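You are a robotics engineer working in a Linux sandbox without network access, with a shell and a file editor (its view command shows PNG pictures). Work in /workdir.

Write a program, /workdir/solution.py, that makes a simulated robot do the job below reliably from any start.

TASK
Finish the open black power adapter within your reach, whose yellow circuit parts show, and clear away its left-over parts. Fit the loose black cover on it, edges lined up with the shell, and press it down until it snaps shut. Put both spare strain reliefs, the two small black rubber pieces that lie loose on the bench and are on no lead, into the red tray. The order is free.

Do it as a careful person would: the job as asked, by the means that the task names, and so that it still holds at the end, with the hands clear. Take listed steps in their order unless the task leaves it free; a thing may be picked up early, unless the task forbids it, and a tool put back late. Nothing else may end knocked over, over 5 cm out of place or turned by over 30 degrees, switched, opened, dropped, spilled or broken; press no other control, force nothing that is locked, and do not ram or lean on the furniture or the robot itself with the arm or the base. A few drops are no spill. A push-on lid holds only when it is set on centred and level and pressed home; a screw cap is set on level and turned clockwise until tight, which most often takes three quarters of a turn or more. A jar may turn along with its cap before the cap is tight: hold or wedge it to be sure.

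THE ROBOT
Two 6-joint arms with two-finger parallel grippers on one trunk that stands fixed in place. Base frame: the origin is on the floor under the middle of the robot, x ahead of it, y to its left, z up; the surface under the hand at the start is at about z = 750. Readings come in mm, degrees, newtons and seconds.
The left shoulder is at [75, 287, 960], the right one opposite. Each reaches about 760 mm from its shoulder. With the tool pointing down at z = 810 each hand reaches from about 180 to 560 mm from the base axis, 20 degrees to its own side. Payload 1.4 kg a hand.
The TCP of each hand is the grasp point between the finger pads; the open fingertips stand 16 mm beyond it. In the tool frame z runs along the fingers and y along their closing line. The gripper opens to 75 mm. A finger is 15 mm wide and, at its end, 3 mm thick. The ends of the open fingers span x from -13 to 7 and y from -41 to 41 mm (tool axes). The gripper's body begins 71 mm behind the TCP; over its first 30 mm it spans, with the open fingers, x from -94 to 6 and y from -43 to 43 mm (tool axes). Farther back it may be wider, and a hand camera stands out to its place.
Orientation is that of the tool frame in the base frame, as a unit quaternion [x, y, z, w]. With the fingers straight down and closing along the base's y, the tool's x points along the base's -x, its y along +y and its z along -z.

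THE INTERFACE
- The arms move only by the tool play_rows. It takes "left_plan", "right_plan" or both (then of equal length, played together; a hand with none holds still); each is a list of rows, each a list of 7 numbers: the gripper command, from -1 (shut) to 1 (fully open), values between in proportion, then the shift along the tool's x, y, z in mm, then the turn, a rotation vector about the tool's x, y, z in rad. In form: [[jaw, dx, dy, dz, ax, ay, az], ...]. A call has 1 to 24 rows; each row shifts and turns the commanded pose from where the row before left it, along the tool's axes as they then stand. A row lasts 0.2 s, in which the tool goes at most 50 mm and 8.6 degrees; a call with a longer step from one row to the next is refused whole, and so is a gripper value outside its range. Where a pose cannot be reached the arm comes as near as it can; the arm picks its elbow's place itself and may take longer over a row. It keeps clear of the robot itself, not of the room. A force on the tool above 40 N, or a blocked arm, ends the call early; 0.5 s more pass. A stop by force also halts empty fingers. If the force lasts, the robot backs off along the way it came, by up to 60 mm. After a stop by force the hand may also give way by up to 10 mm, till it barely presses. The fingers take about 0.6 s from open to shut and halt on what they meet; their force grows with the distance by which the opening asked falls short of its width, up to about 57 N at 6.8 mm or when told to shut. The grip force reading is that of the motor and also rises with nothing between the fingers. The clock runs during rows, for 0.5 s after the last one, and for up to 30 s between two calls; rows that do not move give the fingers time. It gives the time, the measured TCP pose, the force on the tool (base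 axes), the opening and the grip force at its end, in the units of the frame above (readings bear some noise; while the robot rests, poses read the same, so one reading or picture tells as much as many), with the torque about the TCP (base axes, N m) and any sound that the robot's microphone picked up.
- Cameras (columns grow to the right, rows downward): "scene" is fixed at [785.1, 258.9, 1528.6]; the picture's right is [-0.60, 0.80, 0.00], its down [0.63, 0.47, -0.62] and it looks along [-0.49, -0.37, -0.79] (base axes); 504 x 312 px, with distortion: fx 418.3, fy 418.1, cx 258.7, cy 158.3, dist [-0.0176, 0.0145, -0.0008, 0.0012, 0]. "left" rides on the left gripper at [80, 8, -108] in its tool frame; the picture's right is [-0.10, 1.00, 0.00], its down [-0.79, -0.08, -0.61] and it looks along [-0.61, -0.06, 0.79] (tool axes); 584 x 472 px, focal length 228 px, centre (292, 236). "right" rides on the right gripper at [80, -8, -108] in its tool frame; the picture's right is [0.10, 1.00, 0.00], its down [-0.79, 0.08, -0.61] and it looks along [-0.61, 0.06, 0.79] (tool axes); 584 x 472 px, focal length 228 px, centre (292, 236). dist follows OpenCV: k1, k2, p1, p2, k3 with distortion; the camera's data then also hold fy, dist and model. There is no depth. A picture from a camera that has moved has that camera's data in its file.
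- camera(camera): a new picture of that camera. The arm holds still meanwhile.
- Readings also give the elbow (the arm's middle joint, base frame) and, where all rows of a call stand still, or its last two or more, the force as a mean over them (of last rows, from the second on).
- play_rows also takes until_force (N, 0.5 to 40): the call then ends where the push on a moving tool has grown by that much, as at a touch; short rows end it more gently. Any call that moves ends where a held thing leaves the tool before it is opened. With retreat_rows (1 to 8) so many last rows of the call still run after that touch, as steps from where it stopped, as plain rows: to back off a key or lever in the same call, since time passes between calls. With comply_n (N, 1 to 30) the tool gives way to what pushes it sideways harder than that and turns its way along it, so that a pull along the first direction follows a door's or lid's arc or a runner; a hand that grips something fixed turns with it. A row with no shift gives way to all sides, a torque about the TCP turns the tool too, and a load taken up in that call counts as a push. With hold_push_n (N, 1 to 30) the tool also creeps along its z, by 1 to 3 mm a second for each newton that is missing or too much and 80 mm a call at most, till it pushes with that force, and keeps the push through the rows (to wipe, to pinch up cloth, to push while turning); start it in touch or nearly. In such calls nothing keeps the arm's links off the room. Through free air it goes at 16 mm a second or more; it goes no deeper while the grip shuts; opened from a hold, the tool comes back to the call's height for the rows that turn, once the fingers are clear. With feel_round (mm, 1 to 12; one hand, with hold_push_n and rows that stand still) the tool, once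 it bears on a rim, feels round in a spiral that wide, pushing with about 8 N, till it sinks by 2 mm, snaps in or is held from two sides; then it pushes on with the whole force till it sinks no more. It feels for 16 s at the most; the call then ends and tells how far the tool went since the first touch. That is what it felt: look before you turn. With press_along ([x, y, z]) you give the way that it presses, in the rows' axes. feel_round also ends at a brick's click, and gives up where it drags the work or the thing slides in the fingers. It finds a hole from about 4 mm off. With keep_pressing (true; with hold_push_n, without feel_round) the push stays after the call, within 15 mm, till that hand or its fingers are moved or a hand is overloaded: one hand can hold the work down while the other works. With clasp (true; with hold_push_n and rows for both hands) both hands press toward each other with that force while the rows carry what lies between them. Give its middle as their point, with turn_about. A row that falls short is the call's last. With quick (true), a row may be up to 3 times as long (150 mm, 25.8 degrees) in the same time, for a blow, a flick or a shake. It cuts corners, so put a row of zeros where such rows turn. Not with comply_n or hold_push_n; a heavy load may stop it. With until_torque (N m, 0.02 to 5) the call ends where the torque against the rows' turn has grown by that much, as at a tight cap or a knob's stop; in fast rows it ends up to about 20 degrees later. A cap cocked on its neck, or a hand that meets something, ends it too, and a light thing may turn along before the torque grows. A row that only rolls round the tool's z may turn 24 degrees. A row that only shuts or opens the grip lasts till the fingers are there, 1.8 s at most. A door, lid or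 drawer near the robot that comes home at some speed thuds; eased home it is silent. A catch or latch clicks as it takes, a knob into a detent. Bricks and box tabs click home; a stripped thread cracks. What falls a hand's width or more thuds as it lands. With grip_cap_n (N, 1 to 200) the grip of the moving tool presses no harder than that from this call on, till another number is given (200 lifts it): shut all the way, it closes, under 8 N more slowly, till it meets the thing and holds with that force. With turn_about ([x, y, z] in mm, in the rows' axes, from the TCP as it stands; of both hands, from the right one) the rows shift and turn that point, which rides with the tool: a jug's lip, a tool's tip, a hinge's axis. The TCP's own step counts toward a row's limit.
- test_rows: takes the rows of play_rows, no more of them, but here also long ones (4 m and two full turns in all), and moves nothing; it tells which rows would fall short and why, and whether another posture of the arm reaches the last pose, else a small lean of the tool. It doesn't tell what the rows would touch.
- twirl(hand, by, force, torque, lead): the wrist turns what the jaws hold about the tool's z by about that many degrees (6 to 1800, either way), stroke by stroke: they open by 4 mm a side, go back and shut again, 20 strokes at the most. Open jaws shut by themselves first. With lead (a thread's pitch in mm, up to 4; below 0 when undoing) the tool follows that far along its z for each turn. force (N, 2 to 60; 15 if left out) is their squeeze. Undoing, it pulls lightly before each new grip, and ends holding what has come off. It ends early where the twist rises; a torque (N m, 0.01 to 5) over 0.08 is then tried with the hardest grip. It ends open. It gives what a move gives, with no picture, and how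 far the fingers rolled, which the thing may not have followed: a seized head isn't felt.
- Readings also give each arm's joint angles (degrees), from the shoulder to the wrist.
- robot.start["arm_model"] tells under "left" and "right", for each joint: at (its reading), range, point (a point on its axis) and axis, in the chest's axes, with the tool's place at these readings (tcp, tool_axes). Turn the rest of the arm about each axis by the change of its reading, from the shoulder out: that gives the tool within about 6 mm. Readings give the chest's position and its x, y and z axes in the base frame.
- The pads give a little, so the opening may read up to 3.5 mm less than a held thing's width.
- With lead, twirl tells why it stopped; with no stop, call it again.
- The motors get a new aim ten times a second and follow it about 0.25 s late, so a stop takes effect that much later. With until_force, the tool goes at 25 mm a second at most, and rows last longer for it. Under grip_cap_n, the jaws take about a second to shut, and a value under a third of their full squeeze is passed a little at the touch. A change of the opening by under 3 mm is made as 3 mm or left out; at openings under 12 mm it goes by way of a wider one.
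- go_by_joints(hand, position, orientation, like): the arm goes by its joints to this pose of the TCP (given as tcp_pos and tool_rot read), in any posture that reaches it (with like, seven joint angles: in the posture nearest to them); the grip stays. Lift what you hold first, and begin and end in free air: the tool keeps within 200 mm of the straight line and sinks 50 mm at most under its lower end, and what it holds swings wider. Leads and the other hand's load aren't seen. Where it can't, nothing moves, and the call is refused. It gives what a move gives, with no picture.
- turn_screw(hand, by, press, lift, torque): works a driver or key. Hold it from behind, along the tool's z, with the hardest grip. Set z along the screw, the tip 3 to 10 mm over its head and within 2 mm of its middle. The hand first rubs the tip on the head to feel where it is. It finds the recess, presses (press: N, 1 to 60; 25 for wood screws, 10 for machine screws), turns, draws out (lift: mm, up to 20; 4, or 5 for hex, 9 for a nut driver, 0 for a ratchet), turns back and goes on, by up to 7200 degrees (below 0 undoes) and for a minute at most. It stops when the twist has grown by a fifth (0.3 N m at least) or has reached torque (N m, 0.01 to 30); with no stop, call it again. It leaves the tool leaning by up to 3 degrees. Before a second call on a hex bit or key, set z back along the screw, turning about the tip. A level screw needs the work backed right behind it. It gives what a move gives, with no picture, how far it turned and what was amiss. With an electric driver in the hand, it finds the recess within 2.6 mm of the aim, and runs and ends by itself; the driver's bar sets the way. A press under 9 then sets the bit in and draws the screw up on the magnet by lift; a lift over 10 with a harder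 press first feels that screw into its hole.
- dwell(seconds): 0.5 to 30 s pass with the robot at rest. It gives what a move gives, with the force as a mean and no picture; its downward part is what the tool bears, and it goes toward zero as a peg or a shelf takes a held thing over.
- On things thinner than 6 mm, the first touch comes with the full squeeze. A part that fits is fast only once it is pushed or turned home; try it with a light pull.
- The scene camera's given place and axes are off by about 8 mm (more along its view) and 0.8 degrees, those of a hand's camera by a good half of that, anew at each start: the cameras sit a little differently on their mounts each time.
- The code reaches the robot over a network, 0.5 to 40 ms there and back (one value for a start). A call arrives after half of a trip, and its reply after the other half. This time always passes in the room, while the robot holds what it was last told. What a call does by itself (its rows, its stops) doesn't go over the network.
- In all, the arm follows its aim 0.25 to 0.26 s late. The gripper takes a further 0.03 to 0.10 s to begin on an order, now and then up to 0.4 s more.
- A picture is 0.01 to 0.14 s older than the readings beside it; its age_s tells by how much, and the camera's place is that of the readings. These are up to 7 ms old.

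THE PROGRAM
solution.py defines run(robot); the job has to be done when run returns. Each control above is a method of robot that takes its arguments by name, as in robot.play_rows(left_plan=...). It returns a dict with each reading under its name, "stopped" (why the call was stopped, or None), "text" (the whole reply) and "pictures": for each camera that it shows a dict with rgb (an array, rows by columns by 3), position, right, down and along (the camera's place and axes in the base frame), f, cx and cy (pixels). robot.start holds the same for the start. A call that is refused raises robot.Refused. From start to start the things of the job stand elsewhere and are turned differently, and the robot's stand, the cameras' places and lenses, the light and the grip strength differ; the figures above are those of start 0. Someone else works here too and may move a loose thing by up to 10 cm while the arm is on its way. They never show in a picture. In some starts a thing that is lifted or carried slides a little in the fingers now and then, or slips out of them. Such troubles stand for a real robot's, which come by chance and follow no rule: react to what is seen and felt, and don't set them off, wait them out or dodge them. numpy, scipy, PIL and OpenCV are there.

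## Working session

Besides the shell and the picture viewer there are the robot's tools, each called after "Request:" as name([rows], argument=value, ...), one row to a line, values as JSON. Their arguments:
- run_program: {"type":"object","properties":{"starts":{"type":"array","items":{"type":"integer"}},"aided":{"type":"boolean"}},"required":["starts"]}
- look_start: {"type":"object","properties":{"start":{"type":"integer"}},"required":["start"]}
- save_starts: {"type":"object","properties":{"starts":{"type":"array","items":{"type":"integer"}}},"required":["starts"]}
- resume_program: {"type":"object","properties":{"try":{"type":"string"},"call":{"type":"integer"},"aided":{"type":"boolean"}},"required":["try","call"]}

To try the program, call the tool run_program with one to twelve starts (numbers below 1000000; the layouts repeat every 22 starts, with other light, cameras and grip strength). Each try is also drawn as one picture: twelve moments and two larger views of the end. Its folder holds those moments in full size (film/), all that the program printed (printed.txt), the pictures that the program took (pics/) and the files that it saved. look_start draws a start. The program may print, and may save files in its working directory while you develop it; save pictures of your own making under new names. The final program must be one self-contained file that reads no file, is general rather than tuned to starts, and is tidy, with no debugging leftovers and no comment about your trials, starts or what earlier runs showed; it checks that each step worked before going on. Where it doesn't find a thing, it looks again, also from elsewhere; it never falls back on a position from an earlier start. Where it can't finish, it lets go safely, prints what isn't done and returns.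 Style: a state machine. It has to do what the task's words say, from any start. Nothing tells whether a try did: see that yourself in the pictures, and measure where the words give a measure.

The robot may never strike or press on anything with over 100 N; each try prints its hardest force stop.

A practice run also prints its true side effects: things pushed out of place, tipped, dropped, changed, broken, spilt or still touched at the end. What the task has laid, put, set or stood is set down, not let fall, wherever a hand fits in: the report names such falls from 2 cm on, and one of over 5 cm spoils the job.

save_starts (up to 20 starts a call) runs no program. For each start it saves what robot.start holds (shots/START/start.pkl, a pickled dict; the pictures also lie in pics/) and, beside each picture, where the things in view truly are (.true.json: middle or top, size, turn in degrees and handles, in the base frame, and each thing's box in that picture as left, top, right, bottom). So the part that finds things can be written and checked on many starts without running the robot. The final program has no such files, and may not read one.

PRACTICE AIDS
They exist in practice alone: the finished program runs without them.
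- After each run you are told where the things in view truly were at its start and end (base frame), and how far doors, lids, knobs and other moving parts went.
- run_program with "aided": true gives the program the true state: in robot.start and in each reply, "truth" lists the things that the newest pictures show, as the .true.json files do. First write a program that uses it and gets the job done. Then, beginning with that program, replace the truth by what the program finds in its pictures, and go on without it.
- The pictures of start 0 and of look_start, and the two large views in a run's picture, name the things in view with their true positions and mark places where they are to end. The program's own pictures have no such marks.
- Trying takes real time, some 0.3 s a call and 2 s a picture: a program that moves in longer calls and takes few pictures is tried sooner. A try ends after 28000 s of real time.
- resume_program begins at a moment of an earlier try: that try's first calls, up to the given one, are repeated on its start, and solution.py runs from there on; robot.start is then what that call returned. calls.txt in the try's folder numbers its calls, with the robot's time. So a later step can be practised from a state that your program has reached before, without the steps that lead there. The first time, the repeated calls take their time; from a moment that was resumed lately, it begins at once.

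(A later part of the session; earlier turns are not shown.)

Request:
run_program(starts=[254,255,256,257,258,259,260,261,262,263], aided=true)

```text
start 254: the program ran to its end; ended at 340 s after 328 calls; force stops 0; side effects: none; picture: runs/081_start254/film.png
truly, at the start (base frame, mm): closed power adapter middle [453.0, 49.0, 772.0], turned -133.0 degrees; spare strain relief middle [396.0, -25.0, 753.0], turned -25.0 degrees; red reject tray middle [557.0, -112.0, 775.0], turned -128.0 degrees; spare strain relief middle [366.0, 14.0, 760.0], turned 119.0 degrees; white rag middle [185.0, -96.0, 762.0], its own corners [[270.0, -76.0, 760.0], [216.0, -102.0, 753.0], [155.0, -191.0, 758.0], [103.0, -5.0, 742.0]], 49% lying open; strain relief middle [400.0, 77.0, 773.0], turned -133.0 degrees; output lead middle [384.0, 134.0, 756.0]; coiled lead middle [436.0, 215.0, 755.0], turned 47.0 degrees; white rag middle [330.0, -329.0, 764.0], its own corners [[411.0, -293.0, 755.0], [351.0, -317.0, 751.0], [230.0, -387.0, 753.0], [329.0, -207.0, 751.0]], 40% lying open; adapter cover middle [523.0, 113.0, 765.0], turned -135.0 degrees; plug lead middle [460.0, 261.0, 752.0]; barrel plug middle [512.0, 295.0, 755.0], turned -135.0 degrees
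truly, at the end (base frame, mm): closed power adapter middle [452.0, 48.0, 772.0], turned -133.0 degrees; spare strain relief middle [556.0, -95.0, 758.0], turned -154.0 degrees; red reject tray middle [560.0, -111.0, 775.0], turned -128.0 degrees; spare strain relief middle [541.0, -136.0, 758.0], turned 111.0 degrees; white rag middle [330.0, -329.0, 764.0], its own corners [[411.0, -293.0, 755.0], [351.0, -317.0, 751.0], [230.0, -387.0, 753.0], [329.0, -207.0, 751.0]], 40% lying open; white rag middle [185.0, -96.0, 762.0], its own corners [[270.0, -76.0, 760.0], [216.0, -102.0, 753.0], [155.0, -191.0, 758.0], [103.0, -5.0, 742.0]], 49% lying open; plug lead middle [460.0, 261.0, 752.0]; coiled lead middle [436.0, 215.0, 755.0], turned 47.0 degrees; barrel plug middle [512.0, 295.0, 755.0], turned -135.0 degrees; adapter cover middle [452.0, 48.0, 784.0], turned -133.0 degrees; strain relief middle [399.0, 76.0, 774.0], turned -133.0 degrees; output lead middle [384.0, 134.0, 756.0]; aluminium profile middle [672.0, -205.0, 770.0], turned -133.0 degrees
truly, parts that move: desk fan vanes turns from 0 (shut) to 180 (open) degrees: -0 at the start, -0 to -0 on the way, -0 at the end; desk fan speed dial turns from 0 (shut) to 120 (open) degrees: 0 at the start, 0 to 0 on the way, 0 at the end
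calls 329 pictures 45

start 255: the program ran to its end; ended at 371 s after 347 calls; force stops 0; side effects: none; picture: runs/081_start255/film.png
truly, at the start (base frame, mm): closed power adapter middle [559.0, 14.0, 772.0], turned -133.0 degrees; spare strain relief middle [408.0, -8.0, 754.0], turned -3.0 degrees; red reject tray middle [659.0, -160.0, 775.0], turned -135.0 degrees; spare strain relief middle [451.0, -39.0, 760.0], turned 113.0 degrees; white rag middle [291.0, -131.0, 762.0], its own corners [[376.0, -111.0, 760.0], [322.0, -137.0, 753.0], [262.0, -226.0, 758.0], [209.0, -41.0, 742.0]], 49% lying open; output lead middle [490.0, 99.0, 756.0]; strain relief middle [506.0, 41.0, 773.0], turned -133.0 degrees; white rag middle [436.0, -364.0, 764.0], its own corners [[517.0, -328.0, 755.0], [457.0, -353.0, 751.0], [336.0, -423.0, 753.0], [435.0, -242.0, 751.0]], 40% lying open; coiled lead middle [542.0, 180.0, 755.0], turned 47.0 degrees; plug lead middle [566.0, 226.0, 752.0]; adapter cover middle [629.0, 78.0, 765.0], turned -135.0 degrees
truly, at the end (base frame, mm): closed power adapter middle [563.0, 7.0, 772.0], turned -131.0 degrees; spare strain relief middle [622.0, -171.0, 758.0], turned -76.0 degrees; red reject tray middle [663.0, -159.0, 775.0], turned -135.0 degrees; spare strain relief middle [647.0, -180.0, 758.0], turned 100.0 degrees; white rag middle [291.0, -131.0, 762.0], its own corners [[376.0, -111.0, 760.0], [322.0, -137.0, 753.0], [262.0, -226.0, 758.0], [209.0, -41.0, 742.0]], 49% lying open; white rag middle [436.0, -364.0, 764.0], its own corners [[517.0, -328.0, 755.0], [457.0, -353.0, 751.0], [336.0, -423.0, 753.0], [435.0, -242.0, 751.0]], 40% lying open; strain relief middle [510.0, 34.0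, 773.0], turned -137.0 degrees; adapter cover middle [563.0, 7.0, 784.0], turned -132.0 degrees
truly, parts that move: desk fan vanes turns from 0 (shut) to 180 (open) degrees: -0 at the start, -0 to -0 on the way, -0 at the end
calls 348 pictures 38

start 256: the program ran to its end; ended at 361 s after 334 calls; force stops 0; side effects: none; picture: runs/081_start256/film.png
truly, at the start (base frame, mm): closed power adapter middle [489.0, -57.0, 772.0], turned -133.0 degrees; spare strain relief middle [292.0, -112.0, 754.0], turned -8.0 degrees; red reject tray middle [656.0, -150.0, 775.0], turned -133.0 degrees; spare strain relief middle [440.0, -171.0, 760.0], turned -17.0 degrees; white rag middle [220.0, -202.0, 762.0], its own corners [[306.0, -182.0, 760.0], [252.0, -208.0, 753.0], [191.0, -297.0, 758.0], [138.0, -111.0, 742.0]], 49% lying open; output lead middle [420.0, 28.0, 756.0]; strain relief middle [435.0, -29.0, 773.0], turned -133.0 degrees; coiled lead middle [471.0, 109.0, 755.0], turned 47.0 degrees; plug lead middle [496.0, 155.0, 752.0]; adapter cover middle [559.0, 7.0, 765.0], turned -135.0 degrees; white rag middle [366.0, -435.0, 764.0], its own corners [[446.0, -399.0, 755.0], [386.0, -423.0, 751.0], [265.0, -494.0, 753.0], [365.0, -313.0, 751.0]], 40% lying open; barrel plug middle [547.0, 189.0, 755.0], turned -135.0 degrees
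truly, at the end (base frame, mm): closed power adapter middle [489.0, -60.0, 772.0], turned -133.0 degrees; spare strain relief middle [618.0, -162.0, 758.0], turned -76.0 degrees; red reject tray middle [661.0, -149.0, 775.0], turned -133.0 degrees; spare strain relief middle [647.0, -151.0, 758.0], turned -80.0 degrees; white rag middle [220.0, -202.0, 762.0], its own corners [[306.0, -182.0, 760.0], [252.0, -208.0, 753.0], [191.0, -297.0, 758.0], [138.0, -111.0, 742.0]], 49% lying open; white rag middle [366.0, -435.0, 764.0], its own corners [[446.0, -399.0, 755.0], [386.0, -423.0, 751.0], [265.0, -494.0, 753.0], [365.0, -313.0, 751.0]], 40% lying open; adapter cover middle [489.0, -60.0, 784.0], turned -133.0 degrees; strain relief middle [436.0, -32.0, 773.0], turned -135.0 degrees; output lead middle [421.0, 27.0, 756.0]
truly, parts that move: desk fan vanes turns from 0 (shut) to 180 (open) degrees: -0 at the start, -0 to -0 on the way, -0 at the end; desk fan speed dial turns from 0 (shut) to 120 (open) degrees: 0 at the start, 0 to 0 on the way, 0 at the end
calls 335 pictures 40

start 257: the program ran to its end; ended at 406 s after 359 calls; force stops 0; side effects: none; picture: runs/081_start257/film.png
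truly, at the start (base frame, mm): closed power adapter middle [524.0, 49.0, 772.0], turned -133.0 degrees; spare strain relief middle [444.0, -61.0, 753.0], turned -63.0 degrees; red reject tray middle [573.0, -136.0, 775.0], turned 46.0 degrees; spare strain relief middle [487.0, -55.0, 760.0], turned 50.0 degrees; white rag middle [256.0, -96.0, 762.0], its own corners [[341.0, -76.0, 760.0], [287.0, -102.0, 753.0], [226.0, -191.0, 758.0], [174.0, -5.0, 742.0]], 49% lying open; output lead middle [455.0, 134.0, 756.0]; strain relief middle [471.0, 77.0, 773.0], turned -133.0 degrees; white rag middle [401.0, -329.0, 764.0], its own corners [[482.0, -293.0, 755.0], [422.0, -317.0, 751.0], [301.0, -387.0, 753.0], [400.0, -207.0, 751.0]], 40% lying open; coiled lead middle [506.0, 215.0, 755.0], turned 47.0 degrees; plug lead middle [531.0, 261.0, 752.0]; adapter cover middle [594.0, 113.0, 765.0], turned -135.0 degrees; barrel plug middle [582.0, 295.0, 755.0], turned -135.0 degrees
truly, at the end (base frame, mm): closed power adapter middle [524.0, 49.0, 772.0], turned -133.0 degrees; spare strain relief middle [531.0, -150.0, 758.0], turned 10.0 degrees; red reject tray middle [574.0, -136.0, 775.0], turned 46.0 degrees; spare strain relief middle [556.0, -158.0, 758.0], turned -76.0 degrees; white rag middle [401.0, -329.0, 764.0], its own corners [[482.0, -293.0, 755.0], [422.0, -317.0, 751.0], [301.0, -387.0, 753.0], [400.0, -207.0, 751.0]], 40% lying open; white rag middle [256.0, -96.0, 762.0], its own corners [[341.0, -76.0, 760.0], [287.0, -102.0, 753.0], [226.0, -191.0, 758.0], [174.0, -5.0, 742.0]], 49% lying open; adapter cover middle [524.0, 49.0, 784.0], turned -133.0 degrees; strain relief middle [471.0, 76.0, 773.0], turned -133.0 degrees; plug lead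 middle [531.0, 261.0, 752.0]; coiled lead middle [506.0, 215.0, 755.0], turned 47.0 degrees
truly, parts that move: desk fan vanes turns from 0 (shut) to 180 (open) degrees: -0 at the start, -0 to -0 on the way, -0 at the end
calls 360 pictures 43

start 258: the program ran to its end; ended at 739 s after 514 calls; force stops 0; side effects: none; picture: runs/081_start258/film.png
truly, at the start (base frame, mm): closed power adapter middle [453.0, 49.0, 772.0], turned -133.0 degrees; spare strain relief middle [342.0, 81.0, 754.0], turned 174.0 degrees; red reject tray middle [537.0, -113.0, 775.0], turned -135.0 degrees; spare strain relief middle [441.0, -71.0, 760.0], turned 138.0 degrees; white rag middle [185.0, -96.0, 762.0], its own corners [[270.0, -76.0, 760.0], [216.0, -102.0, 753.0], [156.0, -191.0, 758.0], [103.0, -5.0, 742.0]], 49% lying open; strain relief middle [400.0, 77.0, 773.0], turned -133.0 degrees; output lead middle [384.0, 134.0, 756.0]; white rag middle [330.0, -329.0, 764.0], its own corners [[411.0, -293.0, 755.0], [351.0, -317.0, 751.0], [230.0, -387.0, 753.0], [329.0, -207.0, 751.0]], 40% lying open; coiled lead middle [436.0, 215.0, 755.0], turned 47.0 degrees; adapter cover middle [523.0, 113.0, 765.0], turned -135.0 degrees; plug lead middle [460.0, 261.0, 752.0]; barrel plug middle [512.0, 295.0, 755.0], turned -135.0 degrees
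truly, at the end (base frame, mm): closed power adapter middle [453.0, 48.0, 772.0], turned -133.0 degrees; red reject tray middle [537.0, -113.0, 775.0], turned -135.0 degrees; spare strain relief middle [441.0, -71.0, 760.0], turned 138.0 degrees; white rag middle [330.0, -329.0, 764.0], its own corners [[411.0, -293.0, 755.0], [351.0, -317.0, 751.0], [230.0, -387.0, 753.0], [329.0, -207.0, 751.0]], 40% lying open; white rag middle [185.0, -96.0, 762.0], its own corners [[270.0, -76.0, 760.0], [216.0, -102.0, 753.0], [156.0, -191.0, 758.0], [103.0, -5.0, 742.0]], 49% lying open; desk fan middle [413.0, 684.0, 879.0], turned 130.0 degrees; plug lead middle [460.0, 261.0, 752.0]; adapter cover middle [453.0, 48.0, 784.0], turned -133.0 degrees; coiled lead middle [436.0, 215.0, 755.0], turned 47.0 degrees; barrel plug middle [512.0, 295.0, 755.0], turned -135.0 degrees; strain relief middle [399.0, 76.0, 773.0], turned -133.0 degrees; blue parts bin middle [467.0, -537.0, 1285.0], turned -135.0 degrees; desk fan cord middle [224.0, 771.0, 727.0]; aluminium profile middle [672.0, -205.0, 770.0], turned -133.0 degrees; output lead middle [384.0, 134.0, 756.0]
truly, parts that move: desk fan vanes turns from 0 (shut) to 180 (open) degrees: -0 at the start, -0 to -0 on the way, -0 at the end; desk fan speed dial turns from 0 (shut) to 120 (open) degrees: 0 at the start, 0 to 0 on the way, 0 at the end
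Not done: 1 of the 2 spare strain reliefs lie in the tray.
calls 515 pictures 106

start 259: the program ran to its end; ended at 1240 s after 1330 calls; force stops 0; side effects: none; picture: runs/081_start259/film.png
truly, at the start (base frame, mm): closed power adapter middle [524.0, 49.0, 772.0], turned -133.0 degrees; spare strain relief middle [365.0, 45.0, 754.0], turned -124.0 degrees; red reject tray middle [580.0, -129.0, 775.0], turned 46.0 degrees; spare strain relief middle [449.0, 8.0, 760.0], turned -20.0 degrees; white rag middle [256.0, -96.0, 762.0], its own corners [[341.0, -76.0, 760.0], [287.0, -102.0, 753.0], [226.0, -191.0, 758.0], [174.0, -5.0, 742.0]], 49% lying open; strain relief middle [471.0, 77.0, 773.0], turned -133.0 degrees; output lead middle [455.0, 134.0, 756.0]; coiled lead middle [506.0, 215.0, 755.0], turned 47.0 degrees; white rag middle [401.0, -329.0, 764.0], its own corners [[482.0, -293.0, 755.0], [422.0, -317.0, 751.0], [301.0, -387.0, 753.0], [400.0, -207.0, 751.0]], 40% lying open; plug lead middle [531.0, 261.0, 752.0]; adapter cover middle [594.0, 113.0, 765.0], turned -135.0 degrees; barrel plug middle [583.0, 295.0, 755.0], turned -135.0 degrees
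truly, at the end (base frame, mm): closed power adapter middle [543.0, 23.0, 772.0], turned -128.0 degrees; spare strain relief middle [541.0, -151.0, 759.0], turned -74.0 degrees; red reject tray middle [580.0, -129.0, 775.0], turned 46.0 degrees; spare strain relief middle [560.0, -150.0, 758.0], turned -70.0 degrees; white rag middle [401.0, -329.0, 764.0], its own corners [[482.0, -293.0, 755.0], [422.0, -317.0, 751.0], [301.0, -387.0, 753.0], [400.0, -207.0, 751.0]], 40% lying open; white rag middle [256.0, -96.0, 762.0], its own corners [[341.0, -76.0, 760.0], [287.0, -102.0, 753.0], [226.0, -191.0, 758.0], [174.0, -5.0, 742.0]], 49% lying open; strain relief middle [488.0, 46.0, 774.0], turned -127.0 degrees; adapter cover middle [544.0, 22.0, 785.0], turned -133.0 degrees; plug lead middle [517.0, 227.0, 752.0]; barrel plug middle [560.0, 271.0, 755.0], turned -127.0 degrees
truly, parts that move: desk fan vanes turns from 0 (shut) to 180 (open) degrees: -0 at the start, -0 to -0 on the way, -0 at the end
calls 1331 pictures 128

start 260: the program ran to its end; ended at 352 s after 336 calls; force stops 0; side effects: none; picture: runs/081_start260/film.png
truly, at the start (base frame, mm): closed power adapter middle [489.0, 14.0, 772.0], turned -133.0 degrees; spare strain relief middle [289.0, 18.0, 754.0], turned -85.0 degrees; red reject tray middle [590.0, -153.0, 775.0], turned 49.0 degrees; spare strain relief middle [419.0, -39.0, 760.0], turned -54.0 degrees; white rag middle [220.0, -131.0, 762.0], its own corners [[306.0, -111.0, 760.0], [252.0, -137.0, 753.0], [191.0, -226.0, 758.0], [138.0, -41.0, 742.0]], 49% lying open; output lead middle [420.0, 99.0, 756.0]; strain relief middle [435.0, 41.0, 773.0], turned -133.0 degrees; coiled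 lead middle [471.0, 180.0, 755.0], turned 47.0 degrees; white rag middle [366.0, -364.0, 764.0], its own corners [[446.0, -328.0, 755.0], [387.0, -353.0, 751.0], [265.0, -423.0, 753.0], [365.0, -242.0, 751.0]], 40% lying open; plug lead middle [496.0, 226.0, 752.0]; adapter cover middle [559.0, 78.0, 765.0], turned -135.0 degrees; barrel plug middle [547.0, 260.0, 755.0], turned -135.0 degrees
truly, at the end (base frame, mm): closed power adapter middle [491.0, 12.0, 772.0], turned -133.0 degrees; spare strain relief middle [575.0, -136.0, 758.0], turned -72.0 degrees; red reject tray middle [591.0, -153.0, 775.0], turned 49.0 degrees; spare strain relief middle [571.0, -176.0, 758.0], turned -71.0 degrees; white rag middle [366.0, -364.0, 764.0], its own corners [[446.0, -328.0, 755.0], [387.0, -353.0, 751.0], [265.0, -423.0, 753.0], [365.0, -242.0, 751.0]], 40% lying open; white rag middle [220.0, -131.0, 762.0], its own corners [[306.0, -111.0, 760.0], [252.0, -137.0, 753.0], [191.0, -226.0, 758.0], [138.0, -41.0, 742.0]], 49% lying open; adapter cover middle [491.0, 12.0, 784.0], turned -133.0 degrees; strain relief middle [438.0, 40.0, 773.0], turned -133.0 degrees; plug lead middle [496.0, 226.0, 752.0]; coiled lead middle [471.0, 180.0, 755.0], turned 47.0 degrees; barrel plug middle [547.0, 260.0, 755.0], turned -135.0 degrees; output lead middle [421.0, 98.0, 756.0]
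truly, parts that move: desk fan vanes turns from 0 (shut) to 180 (open) degrees: -0 at the start, -0 to -0 on the way, -0 at the end; desk fan speed dial turns from 0 (shut) to 120 (open) degrees: 0 at the start, 0 to 0 on the way, 0 at the end
calls 337 pictures 39

start 261: the program ran to its end; ended at 387 s after 363 calls; force stops 0; side effects: none; picture: runs/081_start261/film.png
truly, at the start (base frame, mm): closed power adapter middle [489.0, 84.0, 772.0], turned -133.0 degrees; spare strain relief middle [398.0, 120.0, 754.0], turned -19.0 degrees; red reject tray middle [564.0, -72.0, 775.0], turned 44.0 degrees; spare strain relief middle [404.0, -96.0, 760.0], turned 32.0 degrees; white rag middle [220.0, -60.0, 762.0], its own corners [[306.0, -40.0, 760.0], [252.0, -66.0, 753.0], [191.0, -156.0, 758.0], [138.0, 30.0, 742.0]], 49% lying open; strain relief middle [435.0, 112.0, 773.0], turned -133.0 degrees; output lead middle [420.0, 169.0, 756.0]; white rag middle [366.0, -293.0, 764.0], its own corners [[446.0, -257.0, 755.0], [386.0, -282.0, 751.0], [265.0, -352.0, 753.0], [365.0, -171.0, 751.0]], 40% lying open; coiled lead middle [471.0, 250.0, 755.0], turned 47.0 degrees; adapter cover middle [559.0, 148.0, 765.0], turned -135.0 degrees; plug lead middle [496.0, 296.0, 752.0]; barrel plug middle [547.0, 330.0, 755.0], turned -135.0 degrees
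truly, at the end (base frame, mm): closed power adapter middle [489.0, 84.0, 772.0], turned -133.0 degrees; red reject tray middle [564.0, -72.0, 775.0], turned 44.0 degrees; spare strain relief middle [507.0, -93.0, 758.0], turned -60.0 degrees; white rag middle [366.0, -293.0, 764.0], its own corners [[446.0, -257.0, 755.0], [386.0, -282.0, 751.0], [265.0, -352.0, 753.0], [365.0, -171.0, 751.0]], 40% lying open; white rag middle [220.0, -60.0, 762.0], its own corners [[306.0, -40.0, 760.0], [252.0, -66.0, 753.0], [191.0, -156.0, 758.0], [138.0, 30.0, 742.0]], 49% lying open; plug lead middle [496.0, 296.0, 752.0]; coiled lead middle [471.0, 250.0, 755.0], turned 47.0 degrees; barrel plug middle [547.0, 330.0, 755.0], turned -135.0 degrees; output lead middle [420.0, 170.0, 756.0]; adapter cover middle [489.0, 84.0, 784.0], turned -133.0 degrees
truly, parts that move: desk fan vanes turns from 0 (shut) to 180 (open) degrees: -0 at the start, -0 to -0 on the way, -0 at the end
calls 364 pictures 41

start 262: the program ran to its end; ended at 593 s after 490 calls; force stops 0; side effects: none; picture: runs/081_start262/film.png
truly, at the start (base frame, mm): closed power adapter middle [453.0, 49.0, 772.0], turned -133.0 degrees; spare strain relief middle [376.0, 169.0, 754.0], turned -77.0 degrees; red reject tray middle [544.0, -127.0, 775.0], turned -134.0 degrees; spare strain relief middle [396.0, 12.0, 760.0], turned -29.0 degrees; white rag middle [185.0, -96.0, 762.0], its own corners [[270.0, -76.0, 760.0], [216.0, -102.0, 753.0], [155.0, -191.0, 758.0], [103.0, -5.0, 742.0]], 49% lying open; output lead middle [384.0, 134.0, 756.0]; strain relief middle [400.0, 77.0, 773.0], turned -133.0 degrees; coiled lead middle [436.0, 215.0, 755.0], turned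 47.0 degrees; plug lead middle [460.0, 261.0, 752.0]; adapter cover middle [523.0, 113.0, 765.0], turned -135.0 degrees; white rag middle [330.0, -329.0, 764.0], its own corners [[411.0, -293.0, 755.0], [351.0, -317.0, 751.0], [230.0, -387.0, 753.0], [329.0, -207.0, 751.0]], 40% lying open; barrel plug middle [512.0, 295.0, 755.0], turned -135.0 degrees
truly, at the end (base frame, mm): closed power adapter middle [456.0, 47.0, 772.0], turned -133.0 degrees; spare strain relief middle [453.0, 206.0, 754.0], turned 14.0 degrees; red reject tray middle [544.0, -127.0, 775.0], turned -134.0 degrees; spare strain relief middle [524.0, -149.0, 758.0], turned -71.0 degrees; white rag middle [330.0, -329.0, 764.0], its own corners [[411.0, -293.0, 755.0], [351.0, -317.0, 751.0], [230.0, -387.0, 753.0], [329.0, -207.0, 751.0]], 40% lying open; white rag middle [185.0, -96.0, 762.0], its own corners [[270.0, -76.0, 760.0], [216.0, -102.0, 753.0], [155.0, -191.0, 758.0], [103.0, -5.0, 742.0]], 49% lying open; desk fan middle [413.0, 684.0, 879.0], turned 130.0 degrees; plug lead middle [460.0, 260.0, 752.0]; coiled lead middle [435.0, 214.0, 755.0], turned 48.0 degrees; adapter cover middle [456.0, 47.0, 785.0], turned -133.0 degrees; barrel plug middle [511.0, 294.0, 755.0], turned -139.0 degrees; blue parts bin middle [467.0, -537.0, 1285.0], turned -135.0 degrees; strain relief middle [402.0, 75.0, 774.0], turned -130.0 degrees; output lead middle [386.0, 132.0, 756.0]; desk fan cord middle [224.0, 771.0, 727.0]; aluminium profile middle [672.0, -205.0, 770.0], turned -133.0 degrees
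truly, parts that move: desk fan vanes turns from 0 (shut) to 180 (open) degrees: -0 at the start, -0 to -0 on the way, -0 at the end; desk fan speed dial turns from 0 (shut) to 120 (open) degrees: 0 at the start, 0 to 0 on the way, 0 at the end
Not done: 1 of the 2 spare strain reliefs lie in the tray.
calls 491 pictures 98

start 263: the program ran to its end; ended at 359 s after 362 calls; force stops 0; side effects: none; picture: runs/081_start263/film.png
truly, at the start (base frame, mm): closed power adapter middle [524.0, 49.0, 772.0], turned -133.0 degrees; spare strain relief middle [335.0, -8.0, 754.0], turned -90.0 degrees; red reject tray middle [527.0, -218.0, 775.0], turned 134.0 degrees; spare strain relief middle [410.0, -117.0, 760.0], turned 123.0 degrees; white rag middle [256.0, -96.0, 762.0], its own corners [[341.0, -76.0, 760.0], [287.0, -102.0, 753.0], [226.0, -191.0, 758.0], [174.0, -5.0, 742.0]], 49% lying open; output lead middle [455.0, 134.0, 756.0]; strain relief middle [471.0, 77.0, 773.0], turned -133.0 degrees; coiled lead middle [506.0, 215.0, 755.0], turned 47.0 degrees; white rag middle [401.0, -329.0, 764.0], its own corners [[482.0, -293.0, 755.0], [422.0, -317.0, 751.0], [301.0, -387.0, 753.0], [400.0, -207.0, 751.0]], 40% lying open; plug lead middle [531.0, 261.0, 752.0]; adapter cover middle [594.0, 113.0, 765.0], turned -135.0 degrees; barrel plug middle [583.0, 295.0, 755.0], turned -135.0 degrees
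truly, at the end (base frame, mm): closed power adapter middle [527.0, 47.0, 772.0], turned -133.0 degrees; spare strain relief middle [497.0, -209.0, 758.0], turned -79.0 degrees; red reject tray middle [527.0, -222.0, 775.0], turned 134.0 degrees; spare strain relief middle [530.0, -221.0, 758.0], turned 100.0 degrees; white rag middle [401.0, -329.0, 764.0], its own corners [[482.0, -293.0, 755.0], [422.0, -317.0, 751.0], [301.0, -387.0, 753.0], [400.0, -207.0, 751.0]], 40% lying open; white rag middle [256.0, -96.0, 762.0], its own corners [[341.0, -76.0, 760.0], [287.0, -102.0, 753.0], [226.0, -191.0, 758.0], [174.0, -5.0, 742.0]], 49% lying open; plug lead middle [531.0, 261.0, 752.0]; coiled lead middle [506.0, 215.0, 755.0], turned 47.0 degrees; adapter cover middle [527.0, 47.0, 784.0], turned -133.0 degrees; strain relief middle [474.0, 74.0, 773.0], turned -134.0 degrees
truly, parts that move: desk fan vanes turns from 0 (shut) to 180 (open) degrees: -0 at the start, -0 to -0 on the way, -0 at the end
calls 363 pictures 39
```

```bash
cd /workdir; ls runs | tail -15; cat dev/tr.sh; wc -l src/*.py
```

```text
080_start237
080_start238
080_start239
080_start240
080_start241
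081_start254
081_start255
081_start256
081_start257
081_start258
081_start259
081_start260
081_start261
081_start262
081_start263
#!/bin/bash
# short trace
cut -c1-${W:-150} /workdir/runs/$1/trace.txt | awk '/below True/{l=$0; n++; next} /^  no (shell|cover)/{m++; next} {if(l!=""){print l " (" n ")"; l=""; n=0} if(m){print "  (" m " misses)"; m=0} print}' | grep -v "^  shell (\|^  mount" | head -${2:-70}
  171 src/a_base.py
  370 src/b_vision.py
  310 src/c_arm.py
  128 src/d_things.py
  166 src/e_reliefs.py
  495 src/f_job.py
 1640 total
```

```bash
cd /workdir; cat src/f_job.py
```

```text
# ------------------------------------------------------- the state machine

class Job:
    """Each state is a method that does one step, checks it and returns the state that follows."""

    MOST_VISITS = 20
    SEAT_OFFSETS = (-0.8, -2.3, 0.3, -3.3)            # along the shell, of the cover as it is let go, attempt by attempt
    WIRE_HEIGHTS = (20.5, 19.5, 21.5, 22.5)           # of the fingertip that brushes the wire in, attempt by attempt
    ADAPTER_SPOTS = [(-110, 0), (-40, 120), (-40, -70), (-20, 40), (-20, 210), (-20, -160), (-110, 140), (50, 60)]
    SEARCH_SPOTS = [(-60, -130), (-60, 0), (-60, -260), (-60, 110), (-150, -60), (40, -60), (40, -200), (-150, 70),
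                    (40, 70), (-150, -190), (30, -330), (130, -230), (130, 60), (-20, -190), (-20, -70), (-20, 40)]

    def __init__(self, robot):
        self.robot = robot
        self.left, self.right = Arm(robot, "left"), Arm(robot, "right")
        pictures = robot.start["pictures"]
        self.bench = find_bench(View(pictures["scene"], white_balance(pictures["scene"])),
                                [arm.view_of(pictures[arm.side]) for arm in self.arms])
        for arm in self.arms:
            arm.use_bench(self.bench)
        self.views = {arm: [arm.place(arm.view_of(pictures[arm.side]))] for arm in self.arms}
        self.shell = self.cover = self.cover_place = self.held = self.lean = self.tray = self.relief = None
        self.wire_attempts = self.seatings = self.presses = self.reliefs_lifted = self.searches = 0
        self.gauged = self.brushed = self.wire_in = self.slid = self.snapped = self.popped = self.shut = False
        self.sighted, self.failed_grips, self.in_tray = [], [], []

    @property
    def arms(self):
        return self.left, self.right

    def run(self):
        for state in (self.get_ready, self.find_adapter, self.withdraw, self.check_tray, self.withdraw):
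            visits = Counter()
            try:
                while state is not None and visits[state] < self.MOST_VISITS:
                    visits[state] += 1
                    state = state()
            except self.robot.Refused as refusal:
                print(f"The robot refused a call in {state.__name__}: {refusal}")
        if not self.shut:
            print("Not done: the adapter's cover is not snapped shut.")
        if len(self.in_tray) < 2:
            print(f"Not done: {len(self.in_tray)} of the 2 spare strain reliefs lie in the tray.")

    def get_ready(self):
        for arm in self.arms:
            arm.park()
            arm.anchor()

    def withdraw(self):
        """Set down whatever a hand still holds, and take both hands away."""
        for arm in self.arms:
            if arm.holding:
                arm.feel_down(raised(arm.pose, -120))
                arm.set_opening(arm.opening + 12)
            arm.park()

    def look_at(self, arm, spot, distance):
        """A view of a spot, or None where the arm cannot get one. The first views also calibrate the camera."""
        if not arm.travel(arm.vantage([*spot[:2], BOARD_Z], distance)):
            return None
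        view = arm.look()
        if not arm.calibrated and arm.opening > FULL_OPENING - 1:
            self.views[arm].append(view)
            if len(self.views[arm]) > 3:
                arm.calibrate(self.views[arm])
        return view

    def scene(self):
        return scene_view(self.robot.camera(camera="scene")["pictures"]["scene"], self.bench)

    # Keeping track of the shell and the cover

    def see_shell(self, view):
        """Bring the open shell's pose up to date; tells whether the view shows it."""
        fits = [(None, 0.0) if self.shell is None else fit_shell(view, self.shell, [2, 4, 1], [1.5, 4, 1])]
        if fits[0][1] < 0.55:
            fits.append(find_shell(view, self.bench))
        shell, support = max(fits, key=lambda fit: fit[1])
        seen = view.placed and support > 0.45 and lies_open(view, shell)
        if seen:
            self.shell = shell
        return seen

    def see_cover(self, view):
        """Bring the pose of the cover on the bench up to date; tells whether the view shows it."""
        fits = [(None, 0.0)]
        if self.cover is not None:
            fits.append(fit_shape(view, COVER, self.cover, [5, 5, 1, 0.5, 0.5, 3], [3, 5, 0, 0, 0, 2]))
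        if fits[-1][1] < 0.65:
            fits += find_cases(view, self.bench, COVER, self.shell)
        cover, support = max(fits, key=lambda fit: fit[1])
        if view.placed and support > 0.55:
            yaw = yaw_of(self.shell) + wrapped(yaw_of(cover) - yaw_of(self.shell), 180)
            self.cover = flat(*cover[:2, 3], ground_under(cover), yaw)
        return view.placed and support > 0.55

    def see_cover_on_shell(self, view):
        """Fit the cover where it lies on the shell; tells whether it is there."""
        fits = [fit_shape(view, COVER, raised(self.shell, height), [3, 3, 3, 3, 3, 2], coarse)
                for height, coarse in ((19, [7, 4, 0.5, 0, 0, 1]), (20, [2, 3, 1.5, 1, 2, 1]), (24, [3, 4, 3, 5, 3, 2]))]
        cover, support = max(fits, key=lambda fit: fit[1])
        self.cover = cover if view.placed and support > 0.45 else None
        if self.cover is not None and self.cover_lies(20.5, 2.5, 15):      # that low, the lip keeps it in line
            self.shell = flat(*cover[:2, 3], self.shell[2, 3], yaw_of(cover))
        return self.cover is not None

    def see_covered_shell(self, view):
        """Find the shell under its cover, turned about as it last was; tells whether the view shows it."""
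        yaw = yaw_of(self.shell)
        for case, support in find_cases(view, self.bench, CLOSED_ADAPTER)[:1]:
            if support > max([0.5] + [fit[1] for fit in find_cases(view, self.bench, COVER)]):
                self.shell = flat(*case[:2, 3], ground_under(case), yaw + wrapped(yaw_of(case) - yaw, 180))
                return self.see_cover_on_shell(view)
        return False

    def see_held_cover(self, view):
        """Look whether the cover has slid in the hand; tells whether it shows there."""
        cover = self.left.pose @ self.held
        support = fit_shape(view, COVER, cover, np.full(6, 0.01))[1]
        slid, more = max((fit_shape(view, COVER, cover, [2, 1, 2, 0.5, 3, 0.5], coarse)
                          for coarse in (None, [4, 0.5, 4, 0, 6, 0])), key=lambda fit: fit[1])
        if more > support + 0.25:
            self.held = inv(self.left.pose) @ slid
        return max(support, more) > 0.45

    def see_shell_below(self, view):
        """Bring the shell's pose up to date from the end that the held cover leaves in sight; tells if it shows."""
        hidden = view.silhouette(apply(self.left.pose @ self.held, COVER), 2)
        shell, support = fit_shell(view, self.shell, [1, 4, 2], [0, 4, 0], hidden)
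        if abs(yaw_of(shell) - yaw_of(self.shell)) < 1.2:      # too little of it shows to trust a slight turn
            shell, support = fit_shell(view, self.shell, [0.3, 4, 0], [0, 4, 0], hidden)
        seen = view.placed and support > 0.5 and rim_offset(view, shell) is not None
        if seen:
            self.shell = shell
        return seen

    def cover_lies(self, highest, steepest, farthest=4.5):
        """Whether the cover lies on the shell no higher, no more aslant and no farther off its middle than that."""
        miss = between(np.eye(4), inv(self.shell) @ self.cover)
        return np.all(abs(miss) < [farthest, farthest, highest, steepest, steepest, 3])

    # The adapter

    def find_adapter(self):
        """Find the adapter, open or covered, and the loose cover."""
        arm = self.left
        arm.set_opening(FULL_OPENING)
        self.cover, found = None, False
        for spot in ([] if self.shell is None else [self.shell[:2, 3]]) + self.ADAPTER_SPOTS:
            view = self.look_at(arm, spot, 130)
            if view is None:
                continue
            found = self.see_shell(view) or found
            if found:
                self.see_cover(view)
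            elif self.held is not None and (self.see_cover_on_shell(view) or self.see_covered_shell(view)):
                return self.check_cover
            if found and arm.calibrated and self.cover is not None:
                return self.grip_cover if self.wire_in else self.approach_shell
        return self.find_adapter

    def beside_wire(self, x, y, z):
        """The open hand's pose with one fingertip at this spot of the shell, on the side of the output wire."""
        return tip_at(self.shell @ flat(x + self.lean / 4, y, z, 0), self.lean, FULL_OPENING / 2)

    def approach_shell(self):
        """Bring the open hand over the end of the shell where the lead comes out."""
        arm = self.left
        self.lean = arm.lean_for([self.shell @ flat(-43, 6, 20, 0)], range(6, 40, 3))
        arm.set_opening(FULL_OPENING, grip_cap_n=200)
        if self.lean is None or not (arm.travel(self.beside_wire(-45, -33, 75)) and self.see_shell(arm.look())):
            return self.find_adapter
        return self.tuck_wire if self.gauged else self.gauge_height

    def gauge_height(self):
        """The bench's edges give heights a little wrongly: touch it astride the shell to learn by how much."""
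        arm = self.left
        if not (arm.move(self.beside_wire(-38, -37, 42)) and self.see_shell(arm.look())):
            return self.find_adapter
        arm.move(self.beside_wire(-38, -37, 10), 8)
        self.gauged = arm.feel_down(self.beside_wire(-38, -37, -10)) and arm.gauge()
        arm.rise(40, 10)
        return self.tuck_wire

    def tuck_wire(self):
        """The output wire bulges over the shell's side, where the cover would pinch it: brush it in with a finger."""
        arm, height = self.left, self.WIRE_HEIGHTS[self.wire_attempts % len(self.WIRE_HEIGHTS)]
        view = arm.move(self.beside_wire(-45, -31, 42), 10) and arm.look()
        if not (view and self.see_shell(view)):
            return self.find_adapter
        self.wire_in = self.brushed and wire_contrast(view, self.shell) < 0.5
        if self.wire_in:
            return self.grip_cover
        self.wire_attempts += 1
        arm.move(self.beside_wire(-45, -31, height + 7), 8)
        for z in (height + 3, height, height):
            arm.creep(self.beside_wire(-45, -31, z), [1.5, 1, 0.5 if z == height else 1.5], 1.2)
            if not self.see_shell(arm.look()):
                return self.find_adapter
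        arm.set_opening(48)
        arm.set_opening(FULL_OPENING)
        self.brushed = True
        return self.tuck_wire

    def grip_cover(self):
        """Take the cover by its long sides, from the bench or from where it lies askew on the shell."""
        arm, on_shell = self.left, self.cover[2, 3] > BOARD_Z + 10
        if not on_shell:
            self.cover_place = self.cover
        lean = arm.lean_for([raised(self.shell, 30)], range(10, 41, 3))
        if lean is not None and arm.bend(tip_at(raised(self.cover_place, 60), lean)) < arm.LEAST_BEND + 7:
            lean = arm.lean_for([raised(self.cover_place, 5)], range(lean, 41, 3))
        if lean is None:
            return self.find_adapter

        def over_cover(z):
            return tip_at(flat(*self.cover[:3, 3], yaw_of(self.cover)) @ flat(-7, 0, 4.5 + z, 0), lean)

        see = self.see_cover_on_shell if on_shell else self.see_cover
        arm.set_opening(FULL_OPENING)
        for go, z in ((arm.travel, 55), (arm.move, 25), (arm.move, 25)):
            if not (go(over_cover(z)) and see(arm.look())):
                return self.find_adapter
            if abs(between(arm.pose, over_cover(25))).max() < 5:
                break
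        arm.move(over_cover(7), 8)
        arm.creep(over_cover(0), [2, 1, 1.2], 1.2)
        arm.set_opening(0, grip_cap_n=40)
        if abs(arm.opening - CASE_WIDTH) > 4:
            arm.set_opening(FULL_OPENING)
            return self.find_adapter
        if on_shell:
            pitch = between(flat(0, 0, 0, 0), inv(flat(0, 0, 0, yaw_of(self.cover))) @ self.cover)[4]
            self.held = inv(over_cover(0)) @ flat(*self.cover[:3, 3], yaw_of(self.cover)) @ frame(turn([0, pitch, 0]), 0)
            self.wire_in = False
            return self.lay_cover_aside
        cover, _ = fit_shape(arm.look(), COVER, self.cover, [5, 5, 5, 0.5, 1, 3], [2, 3, 1, 0, 0, 1])
        self.held = inv(arm.pose) @ cover
        # Whatever height and pitch the flat cover seems to have, the shell will seem to have too.
        seeming = between(np.eye(4), inv(self.cover) @ cover) * [0, 0, 1, 0, 1, 0]
        self.shell = flat(*self.shell[:2, 3], ground_under(self.shell), yaw_of(self.shell)) @ nudged(np.eye(4), seeming)
        return self.line_up_cover

    def carry_cover(self, place):
        """Bring the cover over a place, clear of the circuit parts; tells whether it is still in the hand."""
        arm = self.left
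        height = (arm.pose @ self.held)[2, 3] - BOARD_Z
        if 10 < height < PARTS_HEIGHT:
            arm.creep(raised(arm.pose, 38 - height), [0.7, 0.7, 2])
        arm.rise(BOARD_Z + 45 - (arm.pose @ self.held)[2, 3], 10)
        if arm.holding:
            arm.move(raised(place, 45) @ inv(self.held), 15)
        return arm.holding

    def over_seat(self, height):
        """The cover's pose over the shell. It stays a little short, since from too far on it cannot slide back."""
        return self.shell @ flat(self.SEAT_OFFSETS[self.seatings % len(self.SEAT_OFFSETS)], 0, height, 0)

    def line_up_cover(self):
        """Hold the cover level and lined up, a little above the circuit parts."""
        arm = self.left
        self.carry_cover(self.shell)
        for _ in range(10):
            if not arm.holding:
                return self.find_adapter
            view = arm.look()
            if not (self.see_held_cover(view) and self.see_shell_below(view)):
                return self.lay_cover_aside
            if np.all(abs(between(self.over_seat(38), arm.pose @ self.held)) < [1.2, 0.5, 3, 1, 1, 0.6]):
                return self.seat_cover
            arm.creep(self.over_seat(38) @ inv(self.held), [0.8, 0.3, 2], 0.6)
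        return self.lay_cover_aside

    def seat_cover(self):
        """Lower the cover to just over the shell's lip, and let it settle there."""
        arm = self.left
        for leeway in (1, 1, 1, 1.3, 1.6, 2):
            arm.creep(self.over_seat(26.5) @ inv(self.held), [0.6, 0.5, 1.2])
            if not arm.holding:
                return self.find_adapter
            seen = self.see_shell_below(arm.look())
            miss = abs(between(self.over_seat(26.5), arm.pose @ self.held))
            if (seen or leeway == 2) and np.all(miss < leeway * np.array([0.8, 0.7, 1.7, 1.2, 1.2, 0.7])):
                arm.set_opening(70)
                arm.rise(35, 10)
                self.seatings += 1
                self.presses, self.slid, self.popped = 0, False, False
                return self.check_cover
            if miss.max() > 3:
                break
        return self.line_up_cover

    def lay_cover_aside(self):
        """Put the cover back where it lay."""
        arm = self.left
        if self.carry_cover(self.cover_place):
            arm.move(raised(self.cover_place, 10) @ inv(self.held), 10)
            arm.feel_down(raised(self.cover_place, -4) @ inv(self.held))
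        arm.set_opening(FULL_OPENING)
        return self.find_adapter

    def square_cover(self):
        """Squeeze cover and shell together by their long sides, so that the cover's edge drops over the lip."""
        arm = self.left
        self.shell[1, 3] = self.cover[1, 3]
        lean = arm.lean_for([raised(self.shell, 30)], range(10, 41, 3))
        if lean is None:
            return self.find_adapter
        grip = tip_at(self.shell @ flat(-3, 0, 7, 0), lean)
        arm.set_opening(FULL_OPENING)
        arm.move(raised(grip, 17), 8)
        if arm.creep(grip, [3, 1.2, 1.5], 1.2):
            arm.set_opening(0, grip_cap_n=25)
            arm.set_opening(FULL_OPENING)
        arm.rise(50, 10)
        if not self.see_cover_on_shell(arm.look()):
            return self.find_adapter
        if not self.slid:
            return self.press_cover if self.presses == 0 and self.cover_lies(20.5, 2.5) else self.slide_cover
        return self.press_cover if self.cover_lies(20.5 + 1.5 * self.seatings, 1.5 + 1.5 * self.seatings, 10) else self.grip_cover

    def slide_cover(self):
        """Push the cover on by its end with both fingers, so that it drops into its seat."""
        arm = self.left
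        end = flat(*self.cover[:2, 3], self.shell[2, 3], yaw_of(self.cover)) @ flat(-CASE_LENGTH / 2, 0, 32, 0)
        lean = arm.lean_for([end], range(24, 41, 3))
        if lean is None:
            return self.find_adapter
        touching = end @ flat(0.22 * lean - 15.5, 0, 0, 0)      # the fingers' slanted front stands that far ahead
        arm.set_opening(30)
        arm.move(tip_at(touching @ flat(-9, 0, 18, 0), lean))
        arm.move(tip_at(touching @ flat(-9, 0, 0, 0), lean), 8)
        for x in (-2, 2, 5):
            arm.creep(tip_at(touching @ flat(x, 0, 0, 0), lean), [1.5, 3, 3], 1.5)
        arm.move(tip_at(touching @ flat(-3, 0, 0, 0), lean), 8)
        arm.move(tip_at(touching @ flat(-3, 0, 25, 0), lean), 10)
        arm.set_opening(FULL_OPENING)
        arm.move(tip_at(end @ flat(45, 0, 30, 0), lean))
        self.slid = True
        return self.check_cover

    def press_cover(self):
        """Press on the cover's middle with the shut fingers until it snaps."""
        arm = self.left
        middle = flat(*self.cover[:3, 3], yaw_of(self.cover)) @ flat(4, 0, COVER_HEIGHT, 0)
        lean = arm.lean_for([middle], range(9, 41, 3))
        if lean is None:
            return self.find_adapter
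        self.presses, self.slid = self.presses + 1, False
        arm.set_opening(0, grip_cap_n=20)
        arm.move(tip_at(raised(middle, 18), lean))
        arm.creep(tip_at(raised(middle, 8), lean), [1.5, 1.5, 2.5], 2)
        arm.sounds.clear()
        if arm.feel_down(tip_at(raised(middle, -12), lean)):
            touch = arm.joints
            for force in (10, 20, 25, 29):
                if not arm.push(force, touch) or "snap" in arm.sounds:
                    break
            arm.push(0, touch)
        arm.rise(35)
        arm.set_opening(FULL_OPENING)
        self.snapped = arm.sounds[-1:] == ["snap"]
        self.popped = "pop" in arm.sounds
        return self.check_cover

    def check_cover(self):
        """Look how the cover lies on the shell: shut, fit to be pressed, or so that it has to come off again."""
        if not self.see_cover_on_shell(self.left.look()):
            return self.find_adapter
        self.shut = self.snapped and self.cover_lies(21, 2.5)
        if self.snapped:
            return None if self.shut else self.find_adapter
        # A cover that springs open again has pinched the wire.
        fit = not self.popped and self.presses < 2 and self.cover_lies(27, 10, 10)
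        return self.square_cover if fit else self.grip_cover

    # The strain reliefs

    def see_tray(self, view):
        """Bring the tray's pose up to date; tells whether the view shows it."""
        tray, support = find_tray(view, self.bench)
        if support > 0.8:
            self.tray = tray
        return support > 0.8

    def look_at_tray(self):
        """A view that shows the tray from close by, or None."""
        for spot in (None, None, (150, -130), (150, 20), (150, -260)):
            if spot is None and self.tray is None:
                continue
            view = self.look_at(self.right, self.tray[:2, 3] if spot is None else spot, 140)
            if view is not None and self.see_tray(view):
                return view
            self.see_tray(self.scene())
        return None

    def check_tray(self):
        """Count the reliefs in the tray."""
        self.right.set_opening(FULL_OPENING)
        if self.tray is None:
            self.see_tray(self.scene())
        view = self.look_at_tray()
        if view is None:
            return self.check_tray
        self.in_tray = reliefs_in(view, self.tray)
        return None if min(len(self.in_tray), self.reliefs_lifted) >= 2 else self.find_relief

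    def find_relief(self):
        """Search the bench for a loose relief, first where one has been sighted."""
        arm, dismissed = self.right, []
        arm.set_opening(FULL_OPENING)
        for spot in self.SEARCH_SPOTS:
            while self.sighted and arm.calibrated:
                self.relief = self.sighted.pop(0)
                for aside, distance in ((0, 110), (45, 125)):
                    view = self.look_at(arm, self.relief[:2, 3] + [-aside * np.sign(self.relief[0, 3]), 0], distance)
                    if self.see_relief(view):
                        return self.grip_relief
                dismissed.append(self.relief)
            self.sighted += [relief for relief in self.loose_reliefs(self.look_at(arm, spot, 140))
                             if not any_near(self.sighted + dismissed, relief, 25)]
        self.searches += 1
        return self.check_tray if self.searches < 3 else None

    def loose_reliefs(self, view):
        """The reliefs that a view shows. The parts in an adapter that is still open would pass for some."""
        if view is None or not view.placed:
            return []
        self.ground = Ground(view, self.searches)
        unfinished = [] if self.shut or self.shell is None else [self.shell]
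        return [relief for relief in self.ground.reliefs() if not any_near(unfinished, relief, 80)]

    def see_relief(self, view):
        """Find the relief again near where it was; tells whether it is there."""
        near = [relief for relief in self.loose_reliefs(view) if any_near([self.relief], relief, 30)]
        if near:
            self.relief = min(near, key=lambda relief: norm(relief[:2, 3] - self.relief[:2, 3]))
        return bool(near)

    def grip_relief(self):
        """Pinch the relief with the fingertips down on the bench."""
        arm = self.right
        tried = [yaw for spot, yaw in self.failed_grips if norm(spot - self.relief[:2, 3]) < 25]
        grip = plan_grip(arm, self.ground, self.relief, tried)
        if grip is None:
            return self.find_relief
        pose, opening, yaw = grip
        offset = pose[:3, 3] - self.relief[:3, 3]

        def over_relief(z):
            return frame(pose[:3, :3], self.relief[:3, 3] + offset + [0, 0, z])

        self.failed_grips.append((self.relief[:2, 3], yaw))
        arm.set_opening(opening)
        for go, z, reach in ((arm.travel, 60, 14), (arm.move, 22, 5)):
            if not go(over_relief(z)):
                return self.find_relief
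            relief, contrast, support = fit_relief(arm.look(), self.relief[:3, 3], reach)
            if contrast < 22 or support < 0.35:
                return self.find_relief
            self.relief = flat(*relief[:2, 3], self.relief[2, 3], yaw_of(relief))
        arm.creep(over_relief(12), [1, 1, 2.5], 1.5)
        arm.feel_down(over_relief(-4))
        arm.set_opening(0, grip_cap_n=20)
        if arm.holding:
            arm.rise(25, 8)
        if arm.holding:
            self.reliefs_lifted += 1
            return self.place_relief
        arm.set_opening(opening)
        self.sighted.insert(0, self.relief)
        return self.find_relief

    def place_relief(self):
        """Set the relief down on the tray's floor."""
        arm = self.right
        view = self.look_at_tray()
        pose = None if view is None else plan_release(arm, self.tray, reliefs_in(view, self.tray))
        if not arm.holding:
            return self.check_tray
        if pose is None or not arm.travel(raised(pose, 75)) or not self.see_tray(arm.look()):
            return self.place_relief
        pose = plan_release(arm, self.tray, reliefs_in(view, self.tray))
        arm.move(raised(pose, 70))
        arm.move(raised(pose, 20), 12)
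        arm.feel_down(raised(pose, 3))
        arm.set_opening(arm.opening + 12)
        arm.rise(70)
        return self.check_tray


def run(robot):
    Job(robot).run()
```

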